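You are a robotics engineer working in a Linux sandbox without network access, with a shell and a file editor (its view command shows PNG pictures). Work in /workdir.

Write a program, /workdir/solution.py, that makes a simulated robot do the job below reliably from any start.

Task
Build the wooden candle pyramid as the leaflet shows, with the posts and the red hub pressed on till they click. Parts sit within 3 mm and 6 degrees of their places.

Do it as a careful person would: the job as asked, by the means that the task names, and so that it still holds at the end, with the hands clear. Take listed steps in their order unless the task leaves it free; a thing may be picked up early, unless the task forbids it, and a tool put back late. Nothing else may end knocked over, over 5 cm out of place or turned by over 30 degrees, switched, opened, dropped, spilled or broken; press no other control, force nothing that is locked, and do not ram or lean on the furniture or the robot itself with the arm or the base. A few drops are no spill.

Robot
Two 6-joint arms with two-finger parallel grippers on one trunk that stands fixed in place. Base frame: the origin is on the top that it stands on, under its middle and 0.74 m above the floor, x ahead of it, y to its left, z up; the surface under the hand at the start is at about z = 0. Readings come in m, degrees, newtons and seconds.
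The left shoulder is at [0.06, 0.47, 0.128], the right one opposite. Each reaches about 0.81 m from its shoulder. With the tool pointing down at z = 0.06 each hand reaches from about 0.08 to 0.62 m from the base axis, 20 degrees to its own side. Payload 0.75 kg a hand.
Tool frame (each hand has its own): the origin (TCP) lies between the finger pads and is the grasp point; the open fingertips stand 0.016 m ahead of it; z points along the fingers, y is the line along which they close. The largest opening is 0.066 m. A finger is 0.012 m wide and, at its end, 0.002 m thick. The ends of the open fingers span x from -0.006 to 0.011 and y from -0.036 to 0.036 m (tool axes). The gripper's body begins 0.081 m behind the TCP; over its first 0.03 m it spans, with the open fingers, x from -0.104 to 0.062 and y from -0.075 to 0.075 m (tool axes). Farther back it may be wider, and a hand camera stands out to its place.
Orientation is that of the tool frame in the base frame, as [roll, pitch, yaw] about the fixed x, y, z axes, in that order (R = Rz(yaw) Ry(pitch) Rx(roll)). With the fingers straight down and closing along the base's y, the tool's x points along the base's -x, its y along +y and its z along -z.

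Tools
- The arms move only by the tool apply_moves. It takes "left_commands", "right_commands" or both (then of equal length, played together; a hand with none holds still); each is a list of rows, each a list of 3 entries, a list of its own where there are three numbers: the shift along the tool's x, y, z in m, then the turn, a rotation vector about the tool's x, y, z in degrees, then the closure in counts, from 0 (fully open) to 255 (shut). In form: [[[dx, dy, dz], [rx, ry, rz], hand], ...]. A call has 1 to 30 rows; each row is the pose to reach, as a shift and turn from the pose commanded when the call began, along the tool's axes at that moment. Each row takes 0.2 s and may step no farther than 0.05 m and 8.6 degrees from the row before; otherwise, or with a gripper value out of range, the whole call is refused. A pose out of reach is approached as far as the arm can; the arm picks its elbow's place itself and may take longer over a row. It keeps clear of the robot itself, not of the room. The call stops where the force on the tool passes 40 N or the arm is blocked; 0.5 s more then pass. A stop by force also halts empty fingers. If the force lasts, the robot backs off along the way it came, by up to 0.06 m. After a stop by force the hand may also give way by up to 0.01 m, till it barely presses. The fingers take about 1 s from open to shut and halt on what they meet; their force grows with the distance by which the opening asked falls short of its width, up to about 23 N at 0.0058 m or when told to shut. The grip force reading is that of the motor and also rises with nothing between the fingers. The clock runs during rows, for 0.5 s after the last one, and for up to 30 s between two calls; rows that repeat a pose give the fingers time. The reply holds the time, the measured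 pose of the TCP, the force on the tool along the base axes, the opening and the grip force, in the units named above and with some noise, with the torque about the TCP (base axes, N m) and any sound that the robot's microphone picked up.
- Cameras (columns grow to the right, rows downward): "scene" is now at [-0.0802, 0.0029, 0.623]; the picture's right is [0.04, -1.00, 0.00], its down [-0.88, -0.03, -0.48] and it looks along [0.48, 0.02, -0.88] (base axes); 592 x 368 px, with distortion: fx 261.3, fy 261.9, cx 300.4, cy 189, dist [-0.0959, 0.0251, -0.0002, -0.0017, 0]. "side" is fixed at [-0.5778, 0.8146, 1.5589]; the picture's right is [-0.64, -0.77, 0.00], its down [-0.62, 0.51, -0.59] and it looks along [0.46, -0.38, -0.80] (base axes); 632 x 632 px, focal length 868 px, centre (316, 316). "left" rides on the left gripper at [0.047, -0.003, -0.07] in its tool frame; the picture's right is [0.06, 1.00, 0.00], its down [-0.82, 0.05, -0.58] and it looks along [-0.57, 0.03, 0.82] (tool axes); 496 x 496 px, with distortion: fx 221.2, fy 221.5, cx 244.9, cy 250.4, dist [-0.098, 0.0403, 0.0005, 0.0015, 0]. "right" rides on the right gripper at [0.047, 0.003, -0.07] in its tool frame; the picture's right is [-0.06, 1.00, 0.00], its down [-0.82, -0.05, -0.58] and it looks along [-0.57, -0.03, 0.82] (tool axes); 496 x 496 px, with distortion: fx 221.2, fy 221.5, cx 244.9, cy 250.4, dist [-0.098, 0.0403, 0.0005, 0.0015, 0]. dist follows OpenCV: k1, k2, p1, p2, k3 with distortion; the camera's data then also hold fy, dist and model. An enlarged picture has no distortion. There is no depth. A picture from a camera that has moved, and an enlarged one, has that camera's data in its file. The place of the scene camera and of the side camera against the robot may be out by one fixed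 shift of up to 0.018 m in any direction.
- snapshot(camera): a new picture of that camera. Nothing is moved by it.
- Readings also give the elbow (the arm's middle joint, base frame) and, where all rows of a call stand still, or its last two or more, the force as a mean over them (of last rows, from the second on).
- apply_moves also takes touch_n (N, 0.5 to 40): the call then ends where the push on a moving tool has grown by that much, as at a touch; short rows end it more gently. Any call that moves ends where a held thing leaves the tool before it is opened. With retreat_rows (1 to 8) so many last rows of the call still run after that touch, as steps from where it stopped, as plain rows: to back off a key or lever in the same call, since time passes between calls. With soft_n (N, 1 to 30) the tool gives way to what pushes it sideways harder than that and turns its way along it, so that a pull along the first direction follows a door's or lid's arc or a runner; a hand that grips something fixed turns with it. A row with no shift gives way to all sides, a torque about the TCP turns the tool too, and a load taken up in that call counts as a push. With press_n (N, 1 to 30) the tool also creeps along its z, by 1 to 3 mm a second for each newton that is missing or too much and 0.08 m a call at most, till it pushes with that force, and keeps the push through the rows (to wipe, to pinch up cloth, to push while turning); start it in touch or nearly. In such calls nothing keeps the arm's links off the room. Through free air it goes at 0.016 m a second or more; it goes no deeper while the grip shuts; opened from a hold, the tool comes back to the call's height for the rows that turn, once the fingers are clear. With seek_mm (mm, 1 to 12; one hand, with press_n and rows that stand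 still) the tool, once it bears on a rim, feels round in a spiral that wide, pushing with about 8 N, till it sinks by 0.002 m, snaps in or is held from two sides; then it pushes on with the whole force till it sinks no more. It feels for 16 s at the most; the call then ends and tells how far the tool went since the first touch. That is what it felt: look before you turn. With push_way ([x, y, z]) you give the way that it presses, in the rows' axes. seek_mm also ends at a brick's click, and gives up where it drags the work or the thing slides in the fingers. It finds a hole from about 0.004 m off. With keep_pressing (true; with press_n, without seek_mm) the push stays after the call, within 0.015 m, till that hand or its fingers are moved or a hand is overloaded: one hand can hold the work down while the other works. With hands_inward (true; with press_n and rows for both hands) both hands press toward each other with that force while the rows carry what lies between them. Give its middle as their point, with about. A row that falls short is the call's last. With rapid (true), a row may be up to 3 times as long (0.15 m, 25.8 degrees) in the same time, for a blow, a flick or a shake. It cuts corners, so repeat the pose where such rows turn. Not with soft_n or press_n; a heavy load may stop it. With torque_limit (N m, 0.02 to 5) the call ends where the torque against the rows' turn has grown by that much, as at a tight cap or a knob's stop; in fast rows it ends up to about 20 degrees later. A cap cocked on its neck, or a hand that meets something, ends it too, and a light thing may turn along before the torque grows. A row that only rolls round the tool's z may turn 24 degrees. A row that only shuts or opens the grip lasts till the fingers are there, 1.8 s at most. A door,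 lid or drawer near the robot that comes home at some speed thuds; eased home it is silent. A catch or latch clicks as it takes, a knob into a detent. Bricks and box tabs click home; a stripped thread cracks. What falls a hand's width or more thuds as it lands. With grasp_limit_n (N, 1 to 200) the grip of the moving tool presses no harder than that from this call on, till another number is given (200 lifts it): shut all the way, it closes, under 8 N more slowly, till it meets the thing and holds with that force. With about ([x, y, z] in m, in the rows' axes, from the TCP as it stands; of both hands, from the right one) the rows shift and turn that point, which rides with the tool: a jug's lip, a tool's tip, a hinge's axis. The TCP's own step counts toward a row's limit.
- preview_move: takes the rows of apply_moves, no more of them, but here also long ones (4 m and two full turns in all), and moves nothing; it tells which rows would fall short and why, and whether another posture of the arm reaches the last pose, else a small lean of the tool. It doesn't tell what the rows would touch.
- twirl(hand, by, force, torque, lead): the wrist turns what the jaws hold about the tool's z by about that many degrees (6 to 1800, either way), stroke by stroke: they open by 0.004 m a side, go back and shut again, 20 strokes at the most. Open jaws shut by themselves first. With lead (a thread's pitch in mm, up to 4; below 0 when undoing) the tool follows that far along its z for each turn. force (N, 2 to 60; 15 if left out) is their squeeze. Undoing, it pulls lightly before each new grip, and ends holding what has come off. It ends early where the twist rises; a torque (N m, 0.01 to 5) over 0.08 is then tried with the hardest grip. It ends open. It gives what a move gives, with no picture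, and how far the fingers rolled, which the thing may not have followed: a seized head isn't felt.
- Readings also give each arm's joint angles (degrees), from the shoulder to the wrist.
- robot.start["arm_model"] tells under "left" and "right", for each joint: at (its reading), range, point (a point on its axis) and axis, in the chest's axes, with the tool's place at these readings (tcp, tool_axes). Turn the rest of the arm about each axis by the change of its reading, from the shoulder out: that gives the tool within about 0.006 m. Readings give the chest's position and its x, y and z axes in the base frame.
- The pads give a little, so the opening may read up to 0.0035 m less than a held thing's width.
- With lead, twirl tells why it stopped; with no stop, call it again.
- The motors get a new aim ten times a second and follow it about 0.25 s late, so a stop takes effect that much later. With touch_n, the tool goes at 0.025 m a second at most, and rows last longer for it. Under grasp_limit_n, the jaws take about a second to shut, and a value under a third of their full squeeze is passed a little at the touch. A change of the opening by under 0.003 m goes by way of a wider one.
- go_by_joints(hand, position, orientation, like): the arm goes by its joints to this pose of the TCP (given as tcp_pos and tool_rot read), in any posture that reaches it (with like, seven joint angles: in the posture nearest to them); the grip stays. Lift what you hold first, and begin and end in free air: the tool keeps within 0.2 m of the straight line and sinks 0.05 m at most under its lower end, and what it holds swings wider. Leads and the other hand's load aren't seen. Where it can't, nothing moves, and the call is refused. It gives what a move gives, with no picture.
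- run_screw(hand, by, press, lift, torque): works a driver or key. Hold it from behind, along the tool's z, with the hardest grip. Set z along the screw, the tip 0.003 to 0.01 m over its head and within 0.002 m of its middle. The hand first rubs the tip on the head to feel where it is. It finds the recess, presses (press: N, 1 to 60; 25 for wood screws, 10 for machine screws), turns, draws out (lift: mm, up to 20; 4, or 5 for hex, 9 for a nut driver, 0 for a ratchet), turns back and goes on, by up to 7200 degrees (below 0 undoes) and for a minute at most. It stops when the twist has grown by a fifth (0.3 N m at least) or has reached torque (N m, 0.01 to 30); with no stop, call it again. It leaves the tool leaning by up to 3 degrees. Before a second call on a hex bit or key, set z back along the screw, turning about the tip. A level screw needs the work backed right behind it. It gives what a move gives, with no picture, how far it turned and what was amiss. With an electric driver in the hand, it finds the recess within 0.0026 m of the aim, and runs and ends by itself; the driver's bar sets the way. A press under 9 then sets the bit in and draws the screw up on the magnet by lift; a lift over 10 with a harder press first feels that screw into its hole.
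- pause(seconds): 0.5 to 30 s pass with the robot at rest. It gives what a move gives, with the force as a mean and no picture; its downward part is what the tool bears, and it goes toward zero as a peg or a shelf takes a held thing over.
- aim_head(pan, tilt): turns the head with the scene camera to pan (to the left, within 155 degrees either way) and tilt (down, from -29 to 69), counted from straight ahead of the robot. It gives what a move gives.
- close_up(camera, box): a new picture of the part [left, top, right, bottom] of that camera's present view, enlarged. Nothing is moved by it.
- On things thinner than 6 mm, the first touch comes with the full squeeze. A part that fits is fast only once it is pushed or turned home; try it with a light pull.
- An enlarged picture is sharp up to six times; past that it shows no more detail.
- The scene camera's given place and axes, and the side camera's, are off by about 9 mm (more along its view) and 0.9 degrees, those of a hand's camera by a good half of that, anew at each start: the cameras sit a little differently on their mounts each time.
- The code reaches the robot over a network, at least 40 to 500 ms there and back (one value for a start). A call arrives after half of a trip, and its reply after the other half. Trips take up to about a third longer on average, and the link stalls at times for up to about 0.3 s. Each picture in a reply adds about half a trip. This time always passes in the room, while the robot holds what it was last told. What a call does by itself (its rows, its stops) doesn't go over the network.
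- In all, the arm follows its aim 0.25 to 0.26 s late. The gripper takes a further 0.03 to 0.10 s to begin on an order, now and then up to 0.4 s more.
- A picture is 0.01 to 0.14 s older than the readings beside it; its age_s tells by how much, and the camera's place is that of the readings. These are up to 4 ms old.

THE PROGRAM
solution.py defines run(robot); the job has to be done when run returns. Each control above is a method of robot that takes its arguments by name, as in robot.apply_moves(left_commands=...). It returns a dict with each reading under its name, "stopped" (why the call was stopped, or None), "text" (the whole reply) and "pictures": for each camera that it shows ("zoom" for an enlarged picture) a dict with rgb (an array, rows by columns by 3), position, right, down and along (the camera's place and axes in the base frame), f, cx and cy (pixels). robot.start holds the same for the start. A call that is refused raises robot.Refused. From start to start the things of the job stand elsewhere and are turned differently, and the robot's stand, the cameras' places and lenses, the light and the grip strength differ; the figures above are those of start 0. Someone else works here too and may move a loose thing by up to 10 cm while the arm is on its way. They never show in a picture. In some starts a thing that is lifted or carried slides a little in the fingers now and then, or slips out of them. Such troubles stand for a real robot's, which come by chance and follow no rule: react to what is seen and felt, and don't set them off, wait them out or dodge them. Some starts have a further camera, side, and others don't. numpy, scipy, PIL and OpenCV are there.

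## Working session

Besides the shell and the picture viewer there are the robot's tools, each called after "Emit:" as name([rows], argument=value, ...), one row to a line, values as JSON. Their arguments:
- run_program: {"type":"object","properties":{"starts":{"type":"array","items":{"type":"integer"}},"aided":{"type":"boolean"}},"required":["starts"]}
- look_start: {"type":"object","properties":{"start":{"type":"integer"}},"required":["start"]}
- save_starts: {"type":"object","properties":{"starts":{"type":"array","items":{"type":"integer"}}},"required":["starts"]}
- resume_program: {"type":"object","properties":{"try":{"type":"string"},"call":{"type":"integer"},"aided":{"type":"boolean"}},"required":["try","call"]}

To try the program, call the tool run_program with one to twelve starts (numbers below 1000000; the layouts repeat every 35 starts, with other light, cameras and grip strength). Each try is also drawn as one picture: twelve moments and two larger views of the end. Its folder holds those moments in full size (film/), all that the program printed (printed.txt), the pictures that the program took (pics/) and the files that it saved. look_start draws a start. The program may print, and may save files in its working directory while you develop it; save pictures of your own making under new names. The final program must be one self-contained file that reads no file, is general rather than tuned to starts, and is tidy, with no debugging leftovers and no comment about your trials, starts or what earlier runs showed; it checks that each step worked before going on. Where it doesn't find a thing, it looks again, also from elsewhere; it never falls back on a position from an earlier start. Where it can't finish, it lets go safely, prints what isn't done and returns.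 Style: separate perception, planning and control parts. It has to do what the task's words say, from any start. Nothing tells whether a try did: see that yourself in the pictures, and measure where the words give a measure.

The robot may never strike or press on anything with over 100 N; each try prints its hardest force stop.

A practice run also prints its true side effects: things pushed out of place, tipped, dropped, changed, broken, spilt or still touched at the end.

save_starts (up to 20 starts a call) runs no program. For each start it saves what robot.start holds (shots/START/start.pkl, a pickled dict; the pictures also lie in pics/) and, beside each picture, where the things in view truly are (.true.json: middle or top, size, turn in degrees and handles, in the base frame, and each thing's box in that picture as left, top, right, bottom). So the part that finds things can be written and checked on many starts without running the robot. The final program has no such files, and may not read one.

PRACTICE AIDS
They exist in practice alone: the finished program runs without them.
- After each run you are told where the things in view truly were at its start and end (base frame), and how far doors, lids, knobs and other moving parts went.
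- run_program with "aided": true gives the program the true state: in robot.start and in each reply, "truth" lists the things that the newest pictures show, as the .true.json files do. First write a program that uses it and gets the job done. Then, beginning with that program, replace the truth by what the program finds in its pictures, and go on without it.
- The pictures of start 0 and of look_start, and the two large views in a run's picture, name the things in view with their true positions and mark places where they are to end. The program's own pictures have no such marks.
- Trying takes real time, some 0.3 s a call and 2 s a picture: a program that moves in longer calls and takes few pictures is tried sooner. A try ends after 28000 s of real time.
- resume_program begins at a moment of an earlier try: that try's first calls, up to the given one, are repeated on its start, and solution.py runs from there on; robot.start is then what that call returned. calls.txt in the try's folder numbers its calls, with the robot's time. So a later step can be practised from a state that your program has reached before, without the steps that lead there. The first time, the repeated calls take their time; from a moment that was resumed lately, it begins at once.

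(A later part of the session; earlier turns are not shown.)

View /workdir/pics/m0.png

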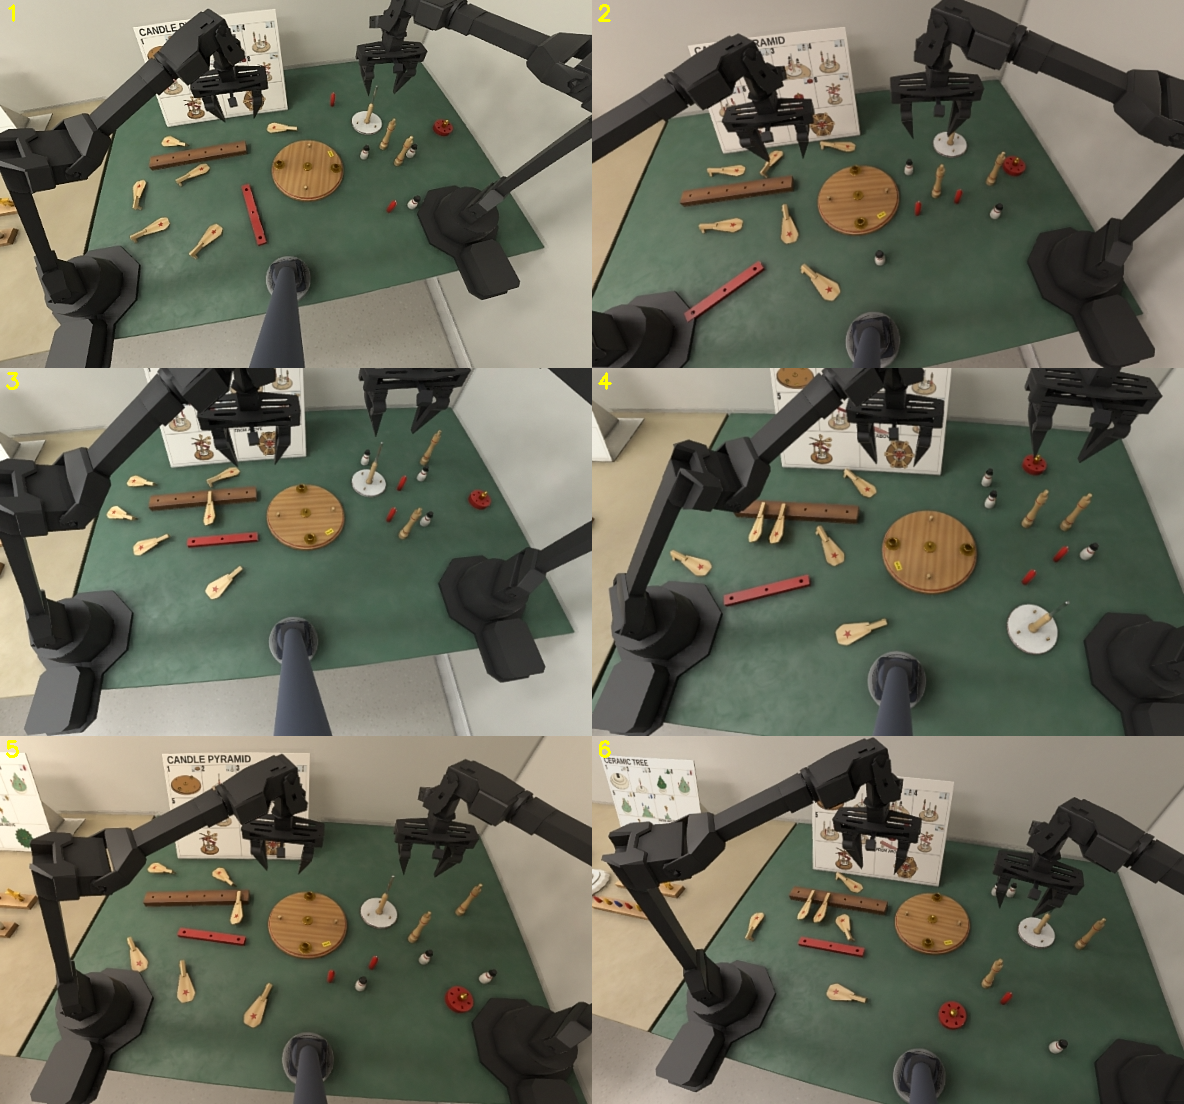

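View /workdir/pics/m1.png

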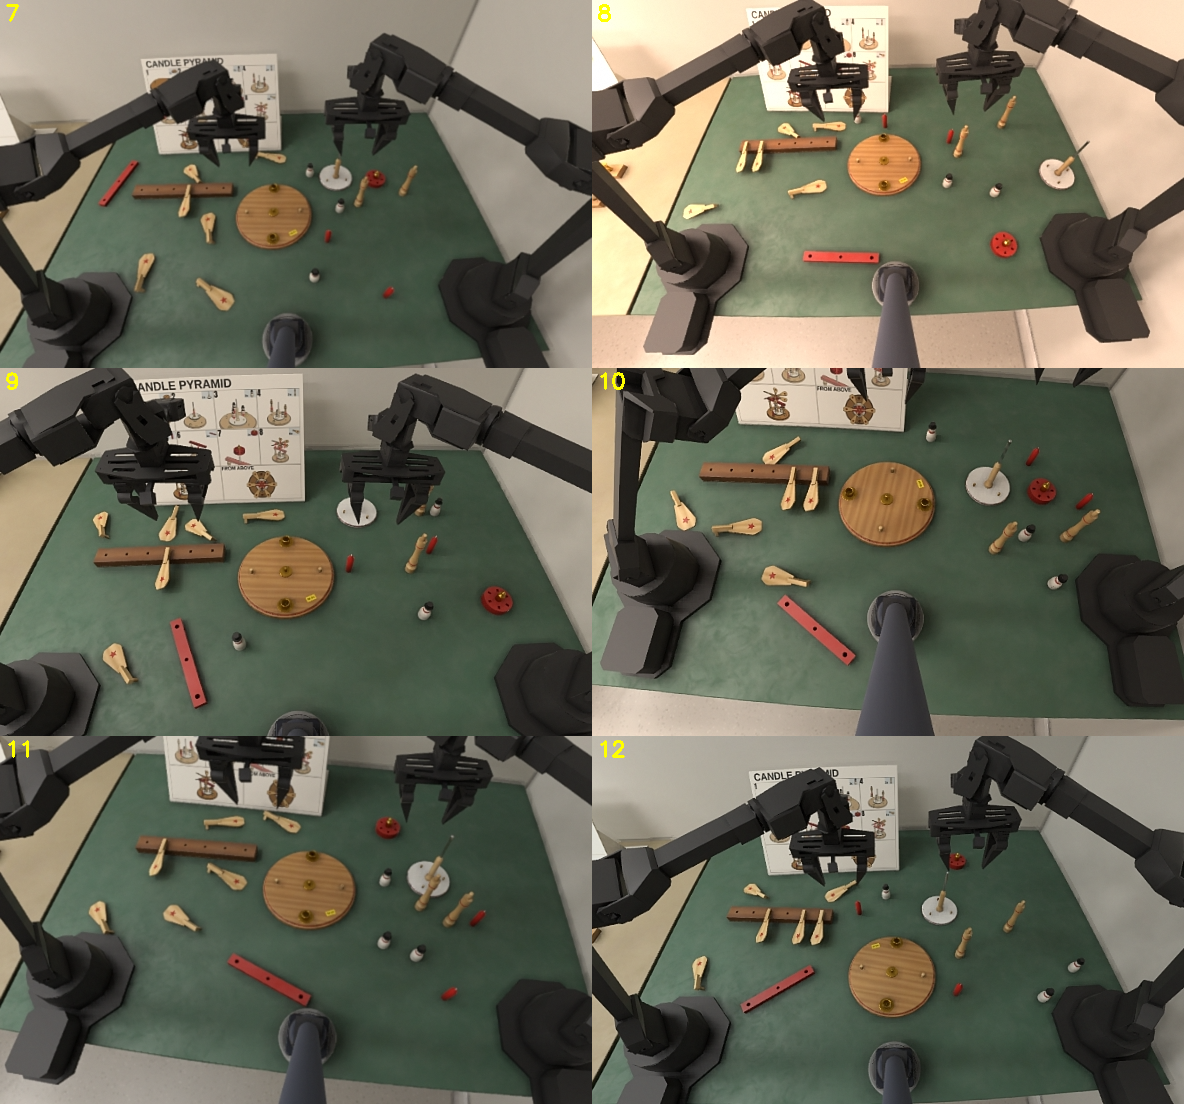

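View /workdir/pics/m2.png

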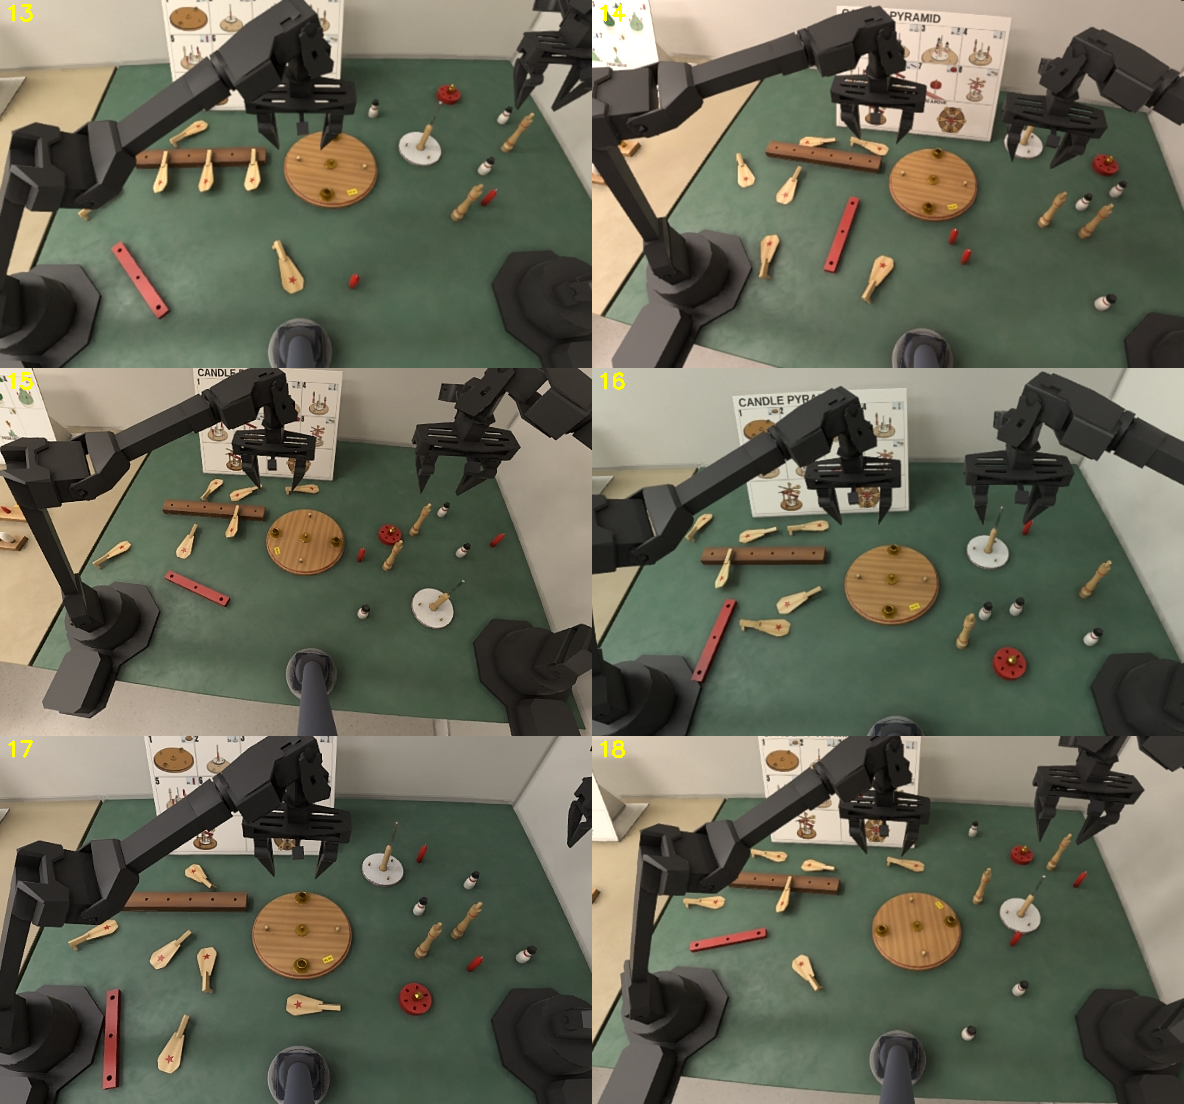

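```bash
cd /workdir; python3 -c "
import json, numpy as np, collections
D=collections.defaultdict(list)
for i in range(20):
    seen={}
    for c in ['scene','side','left','right']:
        for t in json.load(open(f'shots/{i}/pics/000_{c}.true.json'))['things']:
            seen[(t['name'],tuple(t['centre']))]=t
    print(i, len(seen), [ (t['centre'],t['yaw']) for t in seen.values() if t['name']=='pyramid base'], set(t['name'] for t in seen.values())-{'pyramid base','turntable','wooden snowman','small red candle','red crossbar','wooden vane','turned post'})
    for t in seen.values(): D[t['name']].append(t)
for k,v in D.items():
    c=np.array([t['centre'] for t in v])
    print(k,len(v),c.min(0),c.max(0),set(tuple(t['size']) for t in v), collections.Counter(t['tilt'] for t in v))
print(sorted((t['tilt'],t['centre'][2],t['yaw']) for t in D['wooden vane'] if t['tilt']<20))
"
cat > solution.py <<'EOF'
import numpy as np, cv2, pickle
def run(robot):
    r = robot.apply_moves(left_commands=[[[0, 0.04*i, 0], [0,0,0], 0] for i in range(1,8)], right_commands=[[[0, -0.04*i, 0], [0,0,0], 0] for i in range(1,8)])
    r = robot.aim_head(pan=13, tilt=45)
    r = robot.snapshot(camera='scene')
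    for box in ([120,115,200,195],[170,95,250,175],[130,170,210,250],[205,130,285,210],[175,180,255,260]):
        robot.close_up(camera='side', box=box)
    for box in ([240,85,340,145],[280,85,380,145],[240,130,340,190],[280,130,380,190]):
        robot.close_up(camera='scene', box=box)
EOF
```

```text
0 16 [([0.394, -0.011, 0.016], -68.0)] set()
1 16 [([0.302, -0.104, 0.016], -15.0)] set()
2 16 [([0.341, -0.004, 0.016], -91.0)] set()
3 16 [([0.331, -0.063, 0.016], -88.0)] set()
4 16 [([0.286, -0.052, 0.016], 179.0)] set()
5 16 [([0.34, 0.023, 0.016], -90.0)] set()
6 16 [([0.398, 0.03, 0.016], -91.0)] set()
7 16 [([0.322, 0.034, 0.016], -90.0)] set()
8 16 [([0.34, 0.023, 0.016], -90.0)] set()
9 16 [([0.34, 0.023, 0.016], -90.0)] set()
10 16 [([0.257, 0.032, 0.016], -6.0)] set()
11 16 [([0.332, 0.03, 0.016], -89.0)] set()
12 16 [([0.214, -0.001, 0.016], 80.0)] set()
13 16 [([0.383, -0.08, 0.016], -100.0)] set()
14 16 [([0.391, 0.032, 0.016], -90.0)] set()
15 16 [([0.34, 0.043, 0.016], 176.0)] set()
16 16 [([0.341, 0.008, 0.016], -93.0)] set()
17 16 [([0.29, -0.005, 0.016], -90.0)] set()
18 16 [([0.294, -0.03, 0.016], 12.0)] set()
19 16 [([0.37, -0.01, 0.016], -157.0)] set()
pyramid base 20 [ 0.214 -0.104  0.016] [0.398 0.043 0.016] {(0.21, 0.21, 0.031)} Counter({0: 20})
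turntable 20 [ 0.12  -0.478  0.076] [ 0.566 -0.141  0.076] {(0.1, 0.1, 0.152)} Counter({0: 20})
wooden snowman 60 [ 0.057 -0.545  0.025] [0.635 0.111 0.025] {(0.023, 0.023, 0.05)} Counter({0: 60})
small red candle 40 [ 0.086 -0.484  0.028] [0.566 0.086 0.028] {(0.014, 0.014, 0.055)} Counter({0: 40})
red crossbar 20 [-0.024  0.067  0.006] [0.456 0.528 0.006] {(0.18, 0.022, 0.012)} Counter({0: 20})
wooden vane 120 [ 0.059 -0.056  0.006] [0.573 0.557 0.02 ] {(0.102, 0.037, 0.029)} Counter({34: 72, 4: 25, 32: 19, 33: 3, 30: 1})
turned post 40 [ 0.16  -0.521  0.061] [ 0.523 -0.109  0.061] {(0.022, 0.022, 0.121)} Counter({0: 40})
[(4, 0.02, -180.0), (4, 0.02, -180.0), (4, 0.02, -180.0), (4, 0.02, -180.0), (4, 0.02, -180.0), (4, 0.02, -180.0), (4, 0.02, -180.0), (4, 0.02, -180.0), (4, 0.02, -180.0), (4, 0.02, -180.0), (4, 0.02, -180.0), (4, 0.02, -180.0), (4, 0.02, -178.0), (4, 0.02, -174.0), (4, 0.02, 176.0), (4, 0.02, 176.0), (4, 0.02, 176.0), (4, 0.02, 178.0), (4, 0.02, 179.0), (4, 0.02, 180.0), (4, 0.02, 180.0), (4, 0.02, 180.0), (4, 0.02, 180.0), (4, 0.02, 180.0), (4, 0.02, 180.0)]
```

Emit:
run_program(starts=[0])

```text
start 0: the program ran to its end; ended at 9 s after 12 calls; force stops 0; side effects: none; picture: runs/003_start0/film.png
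truly, at the start (base frame, m): pyramid base middle [0.394, -0.011, 0.016], turned -68.0 degrees; turntable middle [0.498, -0.279, 0.076], turned -177.0 degrees; wooden snowman middle [0.282, -0.396, 0.025], turned 106.0 degrees; wooden snowman middle [0.134, 0.05, 0.025], turned 170.0 degrees; wooden snowman middle [0.241, -0.255, 0.025], turned -145.0 degrees; small red candle middle [0.472, -0.178, 0.028], turned -52.0 degrees; small red candle middle [0.179, 0.044, 0.028], turned -81.0 degrees; red crossbar middle [0.255, 0.41, 0.006], turned -165.0 degrees; wooden vane middle [0.266, 0.544, 0.006], turned -34.0 degrees; wooden vane middle [0.145, 0.254, 0.006], turned 170.0 degrees; wooden vane middle [0.369, 0.343, 0.02], turned -180.0 degrees; wooden vane middle [0.266, 0.196, 0.006], turned 114.0 degrees; wooden vane middle [0.503, 0.31, 0.006], turned -126.0 degrees; wooden vane middle [0.494, 0.209, 0.006], turned 152.0 degrees; turned post middle [0.231, -0.109, 0.061], turned -92.0 degrees; turned post middle [0.508, -0.381, 0.061], turned -85.0 degrees
truly, at the end (base frame, m): pyramid base middle [0.394, -0.011, 0.016], turned -68.0 degrees; turntable middle [0.498, -0.279, 0.076], turned -177.0 degrees; wooden snowman middle [0.282, -0.396, 0.025], turned 106.0 degrees; wooden snowman middle [0.134, 0.05, 0.025], turned 170.0 degrees; wooden snowman middle [0.241, -0.255, 0.025], turned -145.0 degrees; small red candle middle [0.472, -0.178, 0.028], turned -52.0 degrees; small red candle middle [0.179, 0.044, 0.028], turned -81.0 degrees; red crossbar middle [0.255, 0.41, 0.006], turned -165.0 degrees; wooden vane middle [0.266, 0.544, 0.006], turned -34.0 degrees; wooden vane middle [0.145, 0.254, 0.006], turned 170.0 degrees; wooden vane middle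 [0.369, 0.343, 0.02], turned -180.0 degrees; wooden vane middle [0.266, 0.196, 0.006], turned 114.0 degrees; wooden vane middle [0.503, 0.31, 0.006], turned -126.0 degrees; wooden vane middle [0.494, 0.209, 0.006], turned 152.0 degrees; turned post middle [0.231, -0.109, 0.061], turned -92.0 degrees; turned post middle [0.508, -0.381, 0.061], turned -85.0 degrees
```

```bash
cd /workdir/runs/003_start0/pics; ls; python3 -c "
import cv2, numpy as np, glob
f=sorted(glob.glob('*zoom.png'))
a=[cv2.imread(x) for x in f[:5]]
cv2.imwrite('/workdir/pics/l1.png', np.vstack([np.hstack(a[:2]),np.hstack(a[2:4])]))
"
```

```text
000_left.json
000_left.png
000_right.json
000_right.png
000_scene.json
000_scene.png
000_side.json
000_side.png
003_scene.json
003_scene.png
004_zoom.json
004_zoom.png
005_zoom.json
005_zoom.png
006_zoom.json
006_zoom.png
007_zoom.json
007_zoom.png
008_zoom.json
008_zoom.png
009_zoom.json
009_zoom.png
010_zoom.json
010_zoom.png
011_zoom.json
011_zoom.png
012_zoom.json
012_zoom.png
```

View /workdir/pics/l1.png

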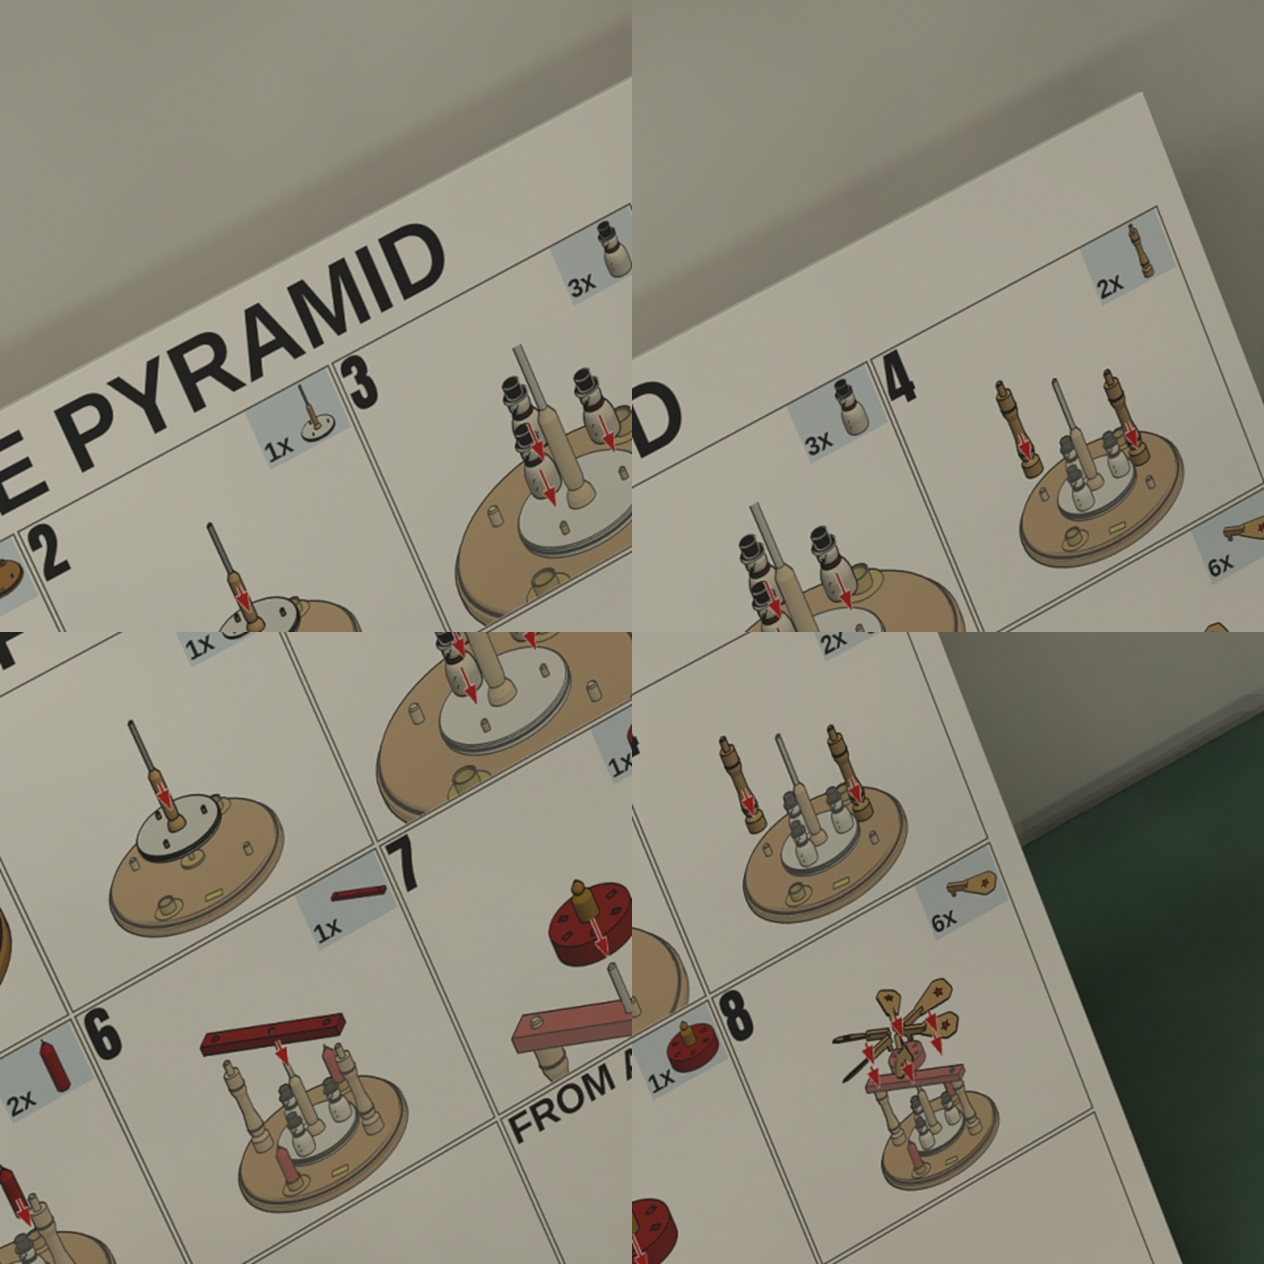

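```bash
cd /workdir; mkdir -p dev; cat > dev/devlib.py <<'EOF'
import numpy as np, cv2, pickle, time
from scipy.spatial.transform import Rotation as Rot
def rpy(r): return Rot.from_euler('xyz', r, degrees=True).as_matrix()
def rv(v): return Rot.from_rotvec(v, degrees=True).as_matrix()
def torv(R): return Rot.from_matrix(R).as_rotvec(degrees=True)
def down(yaw=0, pitch=0, roll=0):
    """yaw 0: camera on the robot's side looking to +x. pitch>0: fingers lean the way the camera looks"""
    return rv([0,0,yaw]) @ rpy([180,0,180]) @ rv([0,-pitch,0]) @ rv([roll,0,0])
class Bot:
    def __init__(s, robot):
        s.r=robot; s.last=robot.start; s.log=[]; s.n=0
        s.cmd={h:s.pose(h) for h in ('left','right')}
        s.grip={'left':0,'right':0}
    def call(s,name,**k):
        r=getattr(s.r,name)(**k); s.n+=1
        if 'left_tcp_pos' in r: s.last=r
        s.log.append((s.n,name,k,{a:b for a,b in r.items() if a!='pictures'}, {c:{a:b for a,b in p.items() if a!='rgb'} for c,p in r.get('pictures',{}).items()}, dict(s.cmd), s.last if 0 else {a:b for a,b in s.last.items() if a not in('pictures','text')}))
        return r
    def pose(s,h): return np.array(s.last[h+'_tcp_pos']), rpy(s.last[h+'_tool_rot'])
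    def move(s,h,p=None,R=None,grip=None,step=0.03,astep=7,hold=0,**k):
        p0,R0=s.cmd[h]
        p=p0 if p is None else np.array(p,float); R=R0 if R is None else R
        if grip is not None: s.grip[h]=grip
        d=R0.T@(p-p0); w=torv(R0.T@R)
        n=int(max(1,np.ceil(np.linalg.norm(d)/step),np.ceil(np.linalg.norm(w)/astep)))
        if n+hold>30:
            s.move(h,p0+(p-p0)/2,R0@rv(w/2),step=step,astep=astep); return s.move(h,p,R,step=step,astep=astep,hold=hold,**k)
        rows=[[list(d*min(i,n)/n),list(w*min(i,n)/n),int(s.grip[h])] for i in range(1,n+hold+1)]
        s.cmd[h]=(p,R)
        r=s.call('apply_moves',**{h+'_commands':rows},**k)
        if r['stopped']:
            print('STOPPED',r['stopped']); s.cmd[h]=s.pose(h)
        return r
    def show(s,h,tag=''):
        p,R=s.pose(h); pc,Rc=s.cmd[h]
        print(s.n,tag,h,'t',s.last['time'],'p',np.round(p*1000,1),'err',np.round((p-pc)*1000,1),np.round(torv(R@Rc.T),1),'F',s.last[h+'_ft_force'],'gap',s.last[h+'_finger_gap'],s.last[h+'_grip_force'])
    def snap(s,c): return s.call('snapshot',camera=c)['pictures'][c]
    def zoom(s,c,box): return s.call('close_up',camera=c,box=[int(b) for b in box])['pictures']['zoom']
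    def zoom_at(s,c,u,v,w):
        W,H=(592,368) if c=='scene' else (632,632) if c=='side' else (496,496)
        h=w*H/W
        l=min(max(u-w/2,0),W-w); t=min(max(v-h/2,0),H-h)
        return s.zoom(c,[l,t,l+w,t+h])
    def save(s): pickle.dump(s.log,open('log.pkl','wb'))
def project(cam,P):
    P=np.atleast_2d(P)-cam['position']
    x=P@cam['right']/(P@cam['along']); y=P@cam['down']/(P@cam['along'])
    if 'dist' in cam:
        k1,k2,p1,p2,k3=cam['dist']; r2=x*x+y*y; g=1+k1*r2+k2*r2*r2
        x,y=x*g+2*p1*x*y+p2*(r2+2*x*x), y*g+p1*(r2+2*y*y)+2*p2*x*y
    return np.stack([cam['cx']+cam['f']*x,cam['cy']+cam.get('fy',cam['f'])*y],1)
def look_pose(target,dist,yaw,elev):
    """tool pose whose camera looks at target from that distance; elev: degrees below horizontal"""
    R=down(yaw,55-elev)
    al=R@np.array([-0.57,0,0.82]); al/=np.linalg.norm(al)
    c=np.array(target)-al*dist
    return c-R@np.array([0.047,0,-0.07]),R
EOF
cat > solution.py <<'EOF'
import sys; sys.path.insert(0,'/workdir/dev')
from devlib import *
def run(robot):
    b=Bot(robot)
    print(robot.preview_move(left_commands=[[[0,0,0.3],[0,0,0],0]])['text'])
    b.move('right',[0.3,-0.4,0.3],down()); b.show('right')
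    # leaflet with left hand, camera upright
    b.move('left',[0.45,0.17,0.25],down(0,20)); b.show('left')
    c=b.snap('left')
    for u in (100,200,300,400):
        for v in (200,300,400):
            b.zoom_at('left',u,v,125)
    b.save()
EOF
```

```text
(no output)
```

Emit:
run_program(starts=[0], aided=true)

```text
start 0: the program ran to its end; ended at 11 s after 16 calls; force stops 0; side effects: none; picture: runs/004_start0/film.png
truly, at the start (base frame, m): pyramid base middle [0.394, -0.011, 0.016], turned -68.0 degrees; turntable middle [0.498, -0.279, 0.076], turned -177.0 degrees; wooden snowman middle [0.282, -0.396, 0.025], turned 106.0 degrees; wooden snowman middle [0.134, 0.05, 0.025], turned 170.0 degrees; wooden snowman middle [0.241, -0.255, 0.025], turned -145.0 degrees; small red candle middle [0.472, -0.178, 0.028], turned -52.0 degrees; small red candle middle [0.179, 0.044, 0.028], turned -81.0 degrees; red crossbar middle [0.255, 0.41, 0.006], turned -165.0 degrees; wooden vane middle [0.266, 0.544, 0.006], turned -34.0 degrees; wooden vane middle [0.145, 0.254, 0.006], turned 170.0 degrees; wooden vane middle [0.369, 0.343, 0.02], turned -180.0 degrees; wooden vane middle [0.266, 0.196, 0.006], turned 114.0 degrees; wooden vane middle [0.503, 0.31, 0.006], turned -126.0 degrees; wooden vane middle [0.494, 0.209, 0.006], turned 152.0 degrees; turned post middle [0.231, -0.109, 0.061], turned -92.0 degrees; turned post middle [0.508, -0.381, 0.061], turned -85.0 degrees
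truly, at the end (base frame, m): pyramid base middle [0.394, -0.011, 0.016], turned -68.0 degrees; turntable middle [0.498, -0.279, 0.076], turned -177.0 degrees; wooden snowman middle [0.282, -0.396, 0.025], turned 106.0 degrees; wooden snowman middle [0.134, 0.05, 0.025], turned 170.0 degrees; wooden snowman middle [0.241, -0.255, 0.025], turned -145.0 degrees; small red candle middle [0.472, -0.178, 0.028], turned -52.0 degrees; small red candle middle [0.179, 0.044, 0.028], turned -81.0 degrees; red crossbar middle [0.255, 0.41, 0.006], turned -165.0 degrees; wooden vane middle [0.266, 0.544, 0.006], turned -34.0 degrees; wooden vane middle [0.145, 0.254, 0.006], turned 170.0 degrees; wooden vane middle [0.369, 0.343, 0.02], turned -180.0 degrees; wooden vane middle [0.266, 0.196, 0.006], turned 114.0 degrees; wooden vane middle [0.503, 0.31, 0.006], turned -126.0 degrees; wooden vane middle [0.494, 0.209, 0.006], turned 152.0 degrees; turned post middle [0.231, -0.109, 0.061], turned -92.0 degrees; turned post middle [0.508, -0.381, 0.061], turned -85.0 degrees
every row is in reach
1  right t 3.3 p [ 302.6 -398.5  300.3] err [2.6 1.5 0.3] [ 0.5 -0.2 -0.3] F [4.4, 1.3, 3.6] gap 0.0662 0.1
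2  left t 4.9 p [446.6 172.4 249.3] err [-3.4  2.4 -0.7] [0.3 0.7 0.2] F [-6.2, 6.9, -3.9] gap 0.0659 0.2
```

```bash
cd /workdir; cat > dev/mont.py <<'EOF'
import sys, cv2, numpy as np, glob
# usage: mont.py out cols size files...
out, cols, size = sys.argv[1], int(sys.argv[2]), int(sys.argv[3])
a=[]
for f in sys.argv[4:]:
    im=cv2.imread(f); s=size/max(im.shape[:2]); im=cv2.resize(im,None,fx=s,fy=s,interpolation=cv2.INTER_AREA)
    cv2.putText(im,f.split('/')[-1][:-4],(3,14),0,0.45,(0,255,255),1); a.append(im)
H=max(i.shape[0] for i in a); W=max(i.shape[1] for i in a)
a=[cv2.copyMakeBorder(i,0,H-i.shape[0],0,W-i.shape[1],0) for i in a]
while len(a)%cols: a.append(np.zeros_like(a[0]))
cv2.imwrite(out,np.vstack([np.hstack(a[i:i+cols]) for i in range(0,len(a),cols)]))
EOF
python3 dev/mont.py pics/a.png 4 300 runs/004_start0/pics/003_left.png runs/004_start0/pics/*zoom.png
```

```text
[ WARN:0@0.015] global loadsave.cpp:275 findDecoder imread_('runs/004_start0/pics/003_left.png'): can't open/read file: check file path/integrity
Traceback (most recent call last):
  File "/workdir/dev/mont.py", line 6, in <module>
    im=cv2.imread(f); s=size/max(im.shape[:2]); im=cv2.resize(im,None,fx=s,fy=s,interpolation=cv2.INTER_AREA)
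                                 ^^^^^^^^
AttributeError: 'NoneType' object has no attribute 'shape'
```

View /workdir/pics/a.png

```text
The path /workdir/pics/a.png does not exist. Please provide a valid path.
```

```bash
cd /workdir; python3 dev/mont.py pics/a.png 4 300 runs/004_start0/pics/004_left.png runs/004_start0/pics/*zoom.png
```

```text
(no output)
```

View /workdir/pics/a.png

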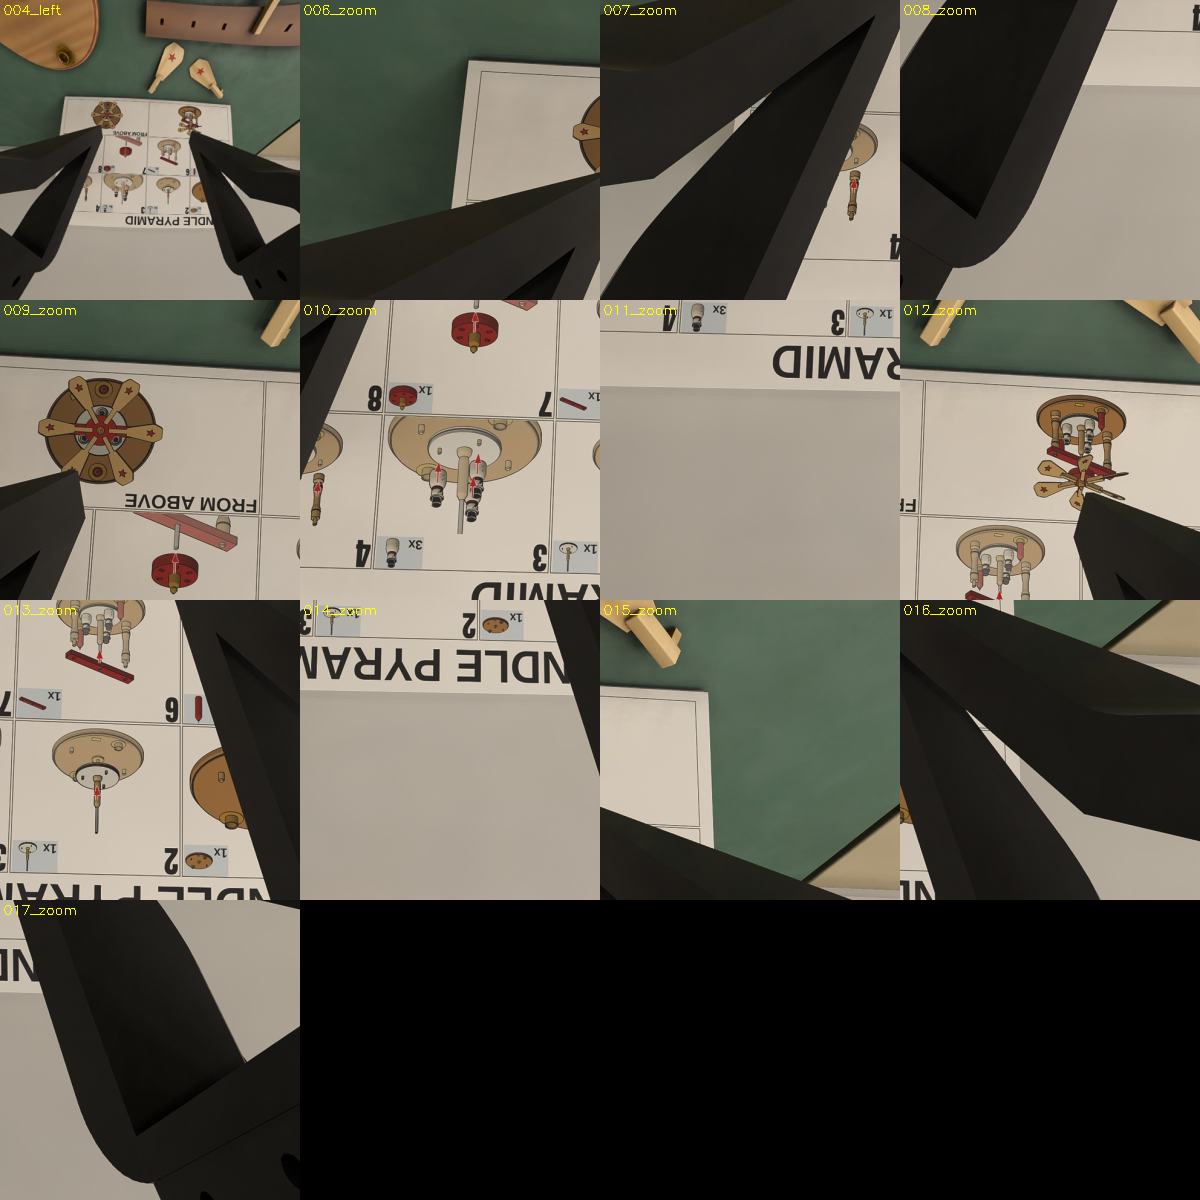

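```bash
cd /workdir; python3 -c "
import cv2, numpy as np
d='runs/004_start0/pics/'
a=cv2.imread(d+'009_zoom.png')[110:330,50:290]; b=cv2.imread(d+'010_zoom.png')[180:400,150:390]; c=cv2.imread(d+'012_zoom.png')[140:360,180:420]
o=np.hstack([cv2.resize(x[::-1,::-1],None,fx=2.2,fy=2.2,interpolation=cv2.INTER_CUBIC) for x in (a,b,c)])
cv2.imwrite('pics/a.png',o)"
```

```text
(no output)
```

View /workdir/pics/a.png

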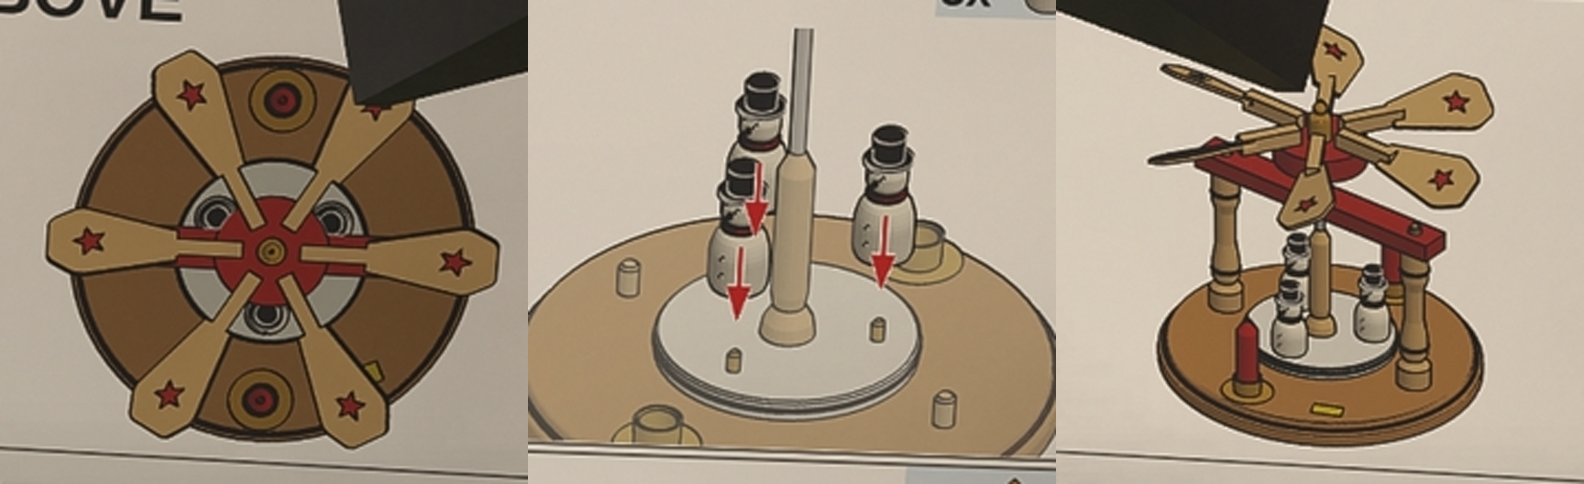

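```bash
cd /workdir; cat > solution.py <<'EOF'
import sys; sys.path.insert(0,'/workdir/dev')
from devlib import *
def run(robot):
    b=Bot(robot)
    b.move('right',[0.3,-0.4,0.3],down()); b.show('right')
    b.call('aim_head',pan=0,tilt=15)
    def shot(h):
        p,R=b.pose(h)
        c=b.snap('scene'); u,v=project(c,p-R[:,2]*0.08)[0]
        b.zoom_at('scene',u,v,260)
    # gripper seen side-on, face-on and from the finger tips
    b.move('left',[0.36,0.1,0.40],down(0)); b.show('left'); shot('left')
    b.move('left',[0.36,0.1,0.40],down(-80)); b.show('left'); shot('left')
    b.move('left',[0.36,0.1,0.40],down(-80),grip=255,hold=6); b.show('left'); shot('left')
    b.move('left',[0.36,0.1,0.40],down(-170)); b.show('left'); shot('left')
    b.snap('left')
    b.move('left',[0.36,0.1,0.40],down(-80),grip=128,hold=6); b.show('left'); b.snap('left')
    b.save()
EOF
```

```text
(no output)
```

Emit:
run_program(starts=[0], aided=true)

```text
start 0: the program ran to its end; ended at 27 s after 17 calls; force stops 0; side effects: none; picture: runs/005_start0/film.png
truly, at the start (base frame, m): pyramid base middle [0.394, -0.011, 0.016], turned -68.0 degrees; turntable middle [0.498, -0.279, 0.076], turned -177.0 degrees; wooden snowman middle [0.282, -0.396, 0.025], turned 106.0 degrees; wooden snowman middle [0.134, 0.05, 0.025], turned 170.0 degrees; wooden snowman middle [0.241, -0.255, 0.025], turned -145.0 degrees; small red candle middle [0.472, -0.178, 0.028], turned -52.0 degrees; small red candle middle [0.179, 0.044, 0.028], turned -81.0 degrees; red crossbar middle [0.255, 0.41, 0.006], turned -165.0 degrees; wooden vane middle [0.266, 0.544, 0.006], turned -34.0 degrees; wooden vane middle [0.145, 0.254, 0.006], turned 170.0 degrees; wooden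 vane middle [0.369, 0.343, 0.02], turned -180.0 degrees; wooden vane middle [0.266, 0.196, 0.006], turned 114.0 degrees; wooden vane middle [0.503, 0.31, 0.006], turned -126.0 degrees; wooden vane middle [0.494, 0.209, 0.006], turned 152.0 degrees; turned post middle [0.231, -0.109, 0.061], turned -92.0 degrees; turned post middle [0.508, -0.381, 0.061], turned -85.0 degrees
truly, at the end (base frame, m): pyramid base middle [0.394, -0.011, 0.016], turned -68.0 degrees; turntable middle [0.498, -0.279, 0.076], turned -177.0 degrees; wooden snowman middle [0.282, -0.396, 0.025], turned 106.0 degrees; wooden snowman middle [0.134, 0.05, 0.025], turned 170.0 degrees; wooden snowman middle [0.241, -0.255, 0.025], turned -145.0 degrees; small red candle middle [0.472, -0.178, 0.028], turned -52.0 degrees; small red candle middle [0.179, 0.044, 0.028], turned -81.0 degrees; red crossbar middle [0.255, 0.41, 0.006], turned -165.0 degrees; wooden vane middle [0.266, 0.544, 0.006], turned -34.0 degrees; wooden vane middle [0.145, 0.254, 0.006], turned 170.0 degrees; wooden vane middle [0.369, 0.343, 0.02], turned -180.0 degrees; wooden vane middle [0.266, 0.196, 0.006], turned 114.0 degrees; wooden vane middle [0.503, 0.31, 0.006], turned -126.0 degrees; wooden vane middle [0.494, 0.209, 0.006], turned 152.0 degrees; turned post middle [0.231, -0.109, 0.061], turned -92.0 degrees; turned post middle [0.508, -0.381, 0.061], turned -85.0 degrees
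1  right t 3.0 p [ 302.4 -398.7  300.1] err [2.4 1.3 0.1] [0.7 0.  0.1] F [4.2, 1.2, 3.4] gap 0.0662 0.1
3  left t 6.9 p [360.6 138.4 331.3] err [  0.6  38.4 -68.7] [ 0.1  0.1 -0.1] F [1.3, -1.4, 1.7] gap 0.0659 0.2
6  left t 11.1 p [361.7 138.1 325. ] err [  1.7  38.1 -75. ] [0.7 0.5 0.3] F [-4.2, 3.3, -5.8] gap 0.0659 0.0
9  left t 15.1 p [360.1 139.8 331. ] err [  0.1  39.8 -69. ] [ 0.3  0.2 -0.1] F [2.5, -2.4, 3.2] gap 0.0 16.4
12  left t 19.5 p [361.1 138.7 328.2] err [  1.1  38.7 -71.8] [ 0.4  0.3 -0.1] F [-4.6, 5.4, -6.7] gap 0.0 16.2
16  left t 26.1 p [361.5 139.1 325.4] err [  1.5  39.1 -74.6] [ 0.7  0.4 -0.5] F [-1.4, 2.6, -3.8] gap 0.033 0.0
```

```bash
cd /workdir; python3 dev/mont.py pics/a.png 3 520 runs/005_start0/pics/*zoom.png runs/005_start0/pics/01[57]_left.png; python3 -c "
import pickle
L=pickle.load(open('runs/005_start0/log.pkl','rb'))
print(L[2][3]['text'])"
```

```text
time: 6.9
left_tcp_pos: [0.3606, 0.1384, 0.3313]
left_tool_rot: [179.9, -0.1, 179.9]
left_ft_force: [1.3, -1.4, 1.7]
left_torque: [-0.04, 0.01, 0.0]
left_finger_gap: 0.0659
left_grip_force: 0.2
left_joint angles: [47.8, 31.0, 0.0, 22.9, 0.1, 126.2, 47.7]
left_elbow: [0.1971, 0.318, 0.3561]
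left hand out of reach, approached as far as the arm can: row 6 (row 6: joint 5 at its end (1 is at the shoulder); short by 0.028 m and 0.0 degrees)
right_tcp_pos: [0.3018, -0.399, 0.2996]
right_tool_rot: [179.3, -0.1, -179.9]
right_ft_force: [3.5, 1.2, 2.4]
right_torque: [0.01, -0.18, 0.0]
right_finger_gap: 0.0662
right_grip_force: 0.1
right_joint angles: [15.8, -18.8, 0.0, 95.7, 0.8, 103.1, 15.8]
right_elbow: [0.021, -0.4829, 0.4304]
left joints allow a turn about the tool's z of: [220.0, -120.0]
chest position: [-0.0001, -0.0001, 0.1279]
chest axes: [[1.0, 0.0, 0.0], [0.0, 1.0, 0.0], [0.0, 0.0, 1.0]]
head pan, tilt: [0.1, 15.0][ WARN:0@0.059] global loadsave.cpp:275 findDecoder imread_('runs/005_start0/pics/01[57]_left.png'): can't open/read file: check file path/integrity
Traceback (most recent call last):
  File "/workdir/dev/mont.py", line 6, in <module>
    im=cv2.imread(f); s=size/max(im.shape[:2]); im=cv2.resize(im,None,fx=s,fy=s,interpolation=cv2.INTER_AREA)
                                 ^^^^^^^^
AttributeError: 'NoneType' object has no attribute 'shape'
```

View /workdir/pics/a.png

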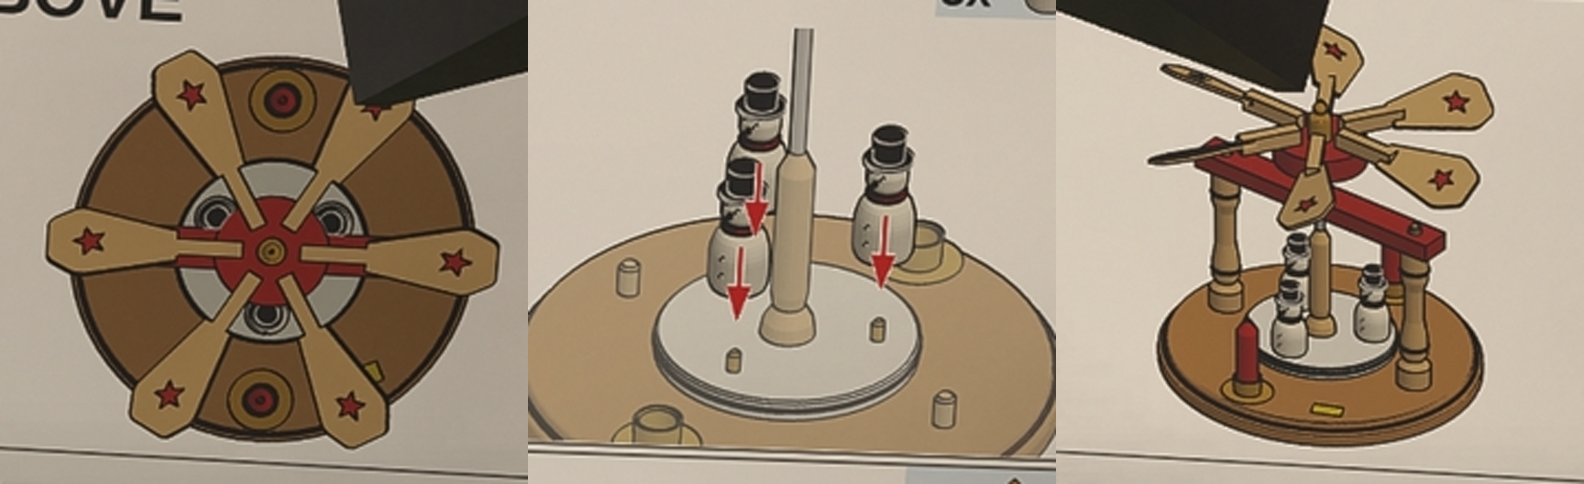

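```bash
cd /workdir; ls runs/005_start0/pics/*.png | xargs -n1 basename | tr '\n' ' '; python3 dev/mont.py pics/a.png 3 520 runs/005_start0/pics/*zoom.png runs/005_start0/pics/01?_left.png
```

```text
000_left.png 000_right.png 000_scene.png 000_side.png 005_scene.png 006_zoom.png 008_scene.png 009_zoom.png 011_scene.png 012_zoom.png 014_scene.png 015_zoom.png 016_left.png 019_left.png 
```

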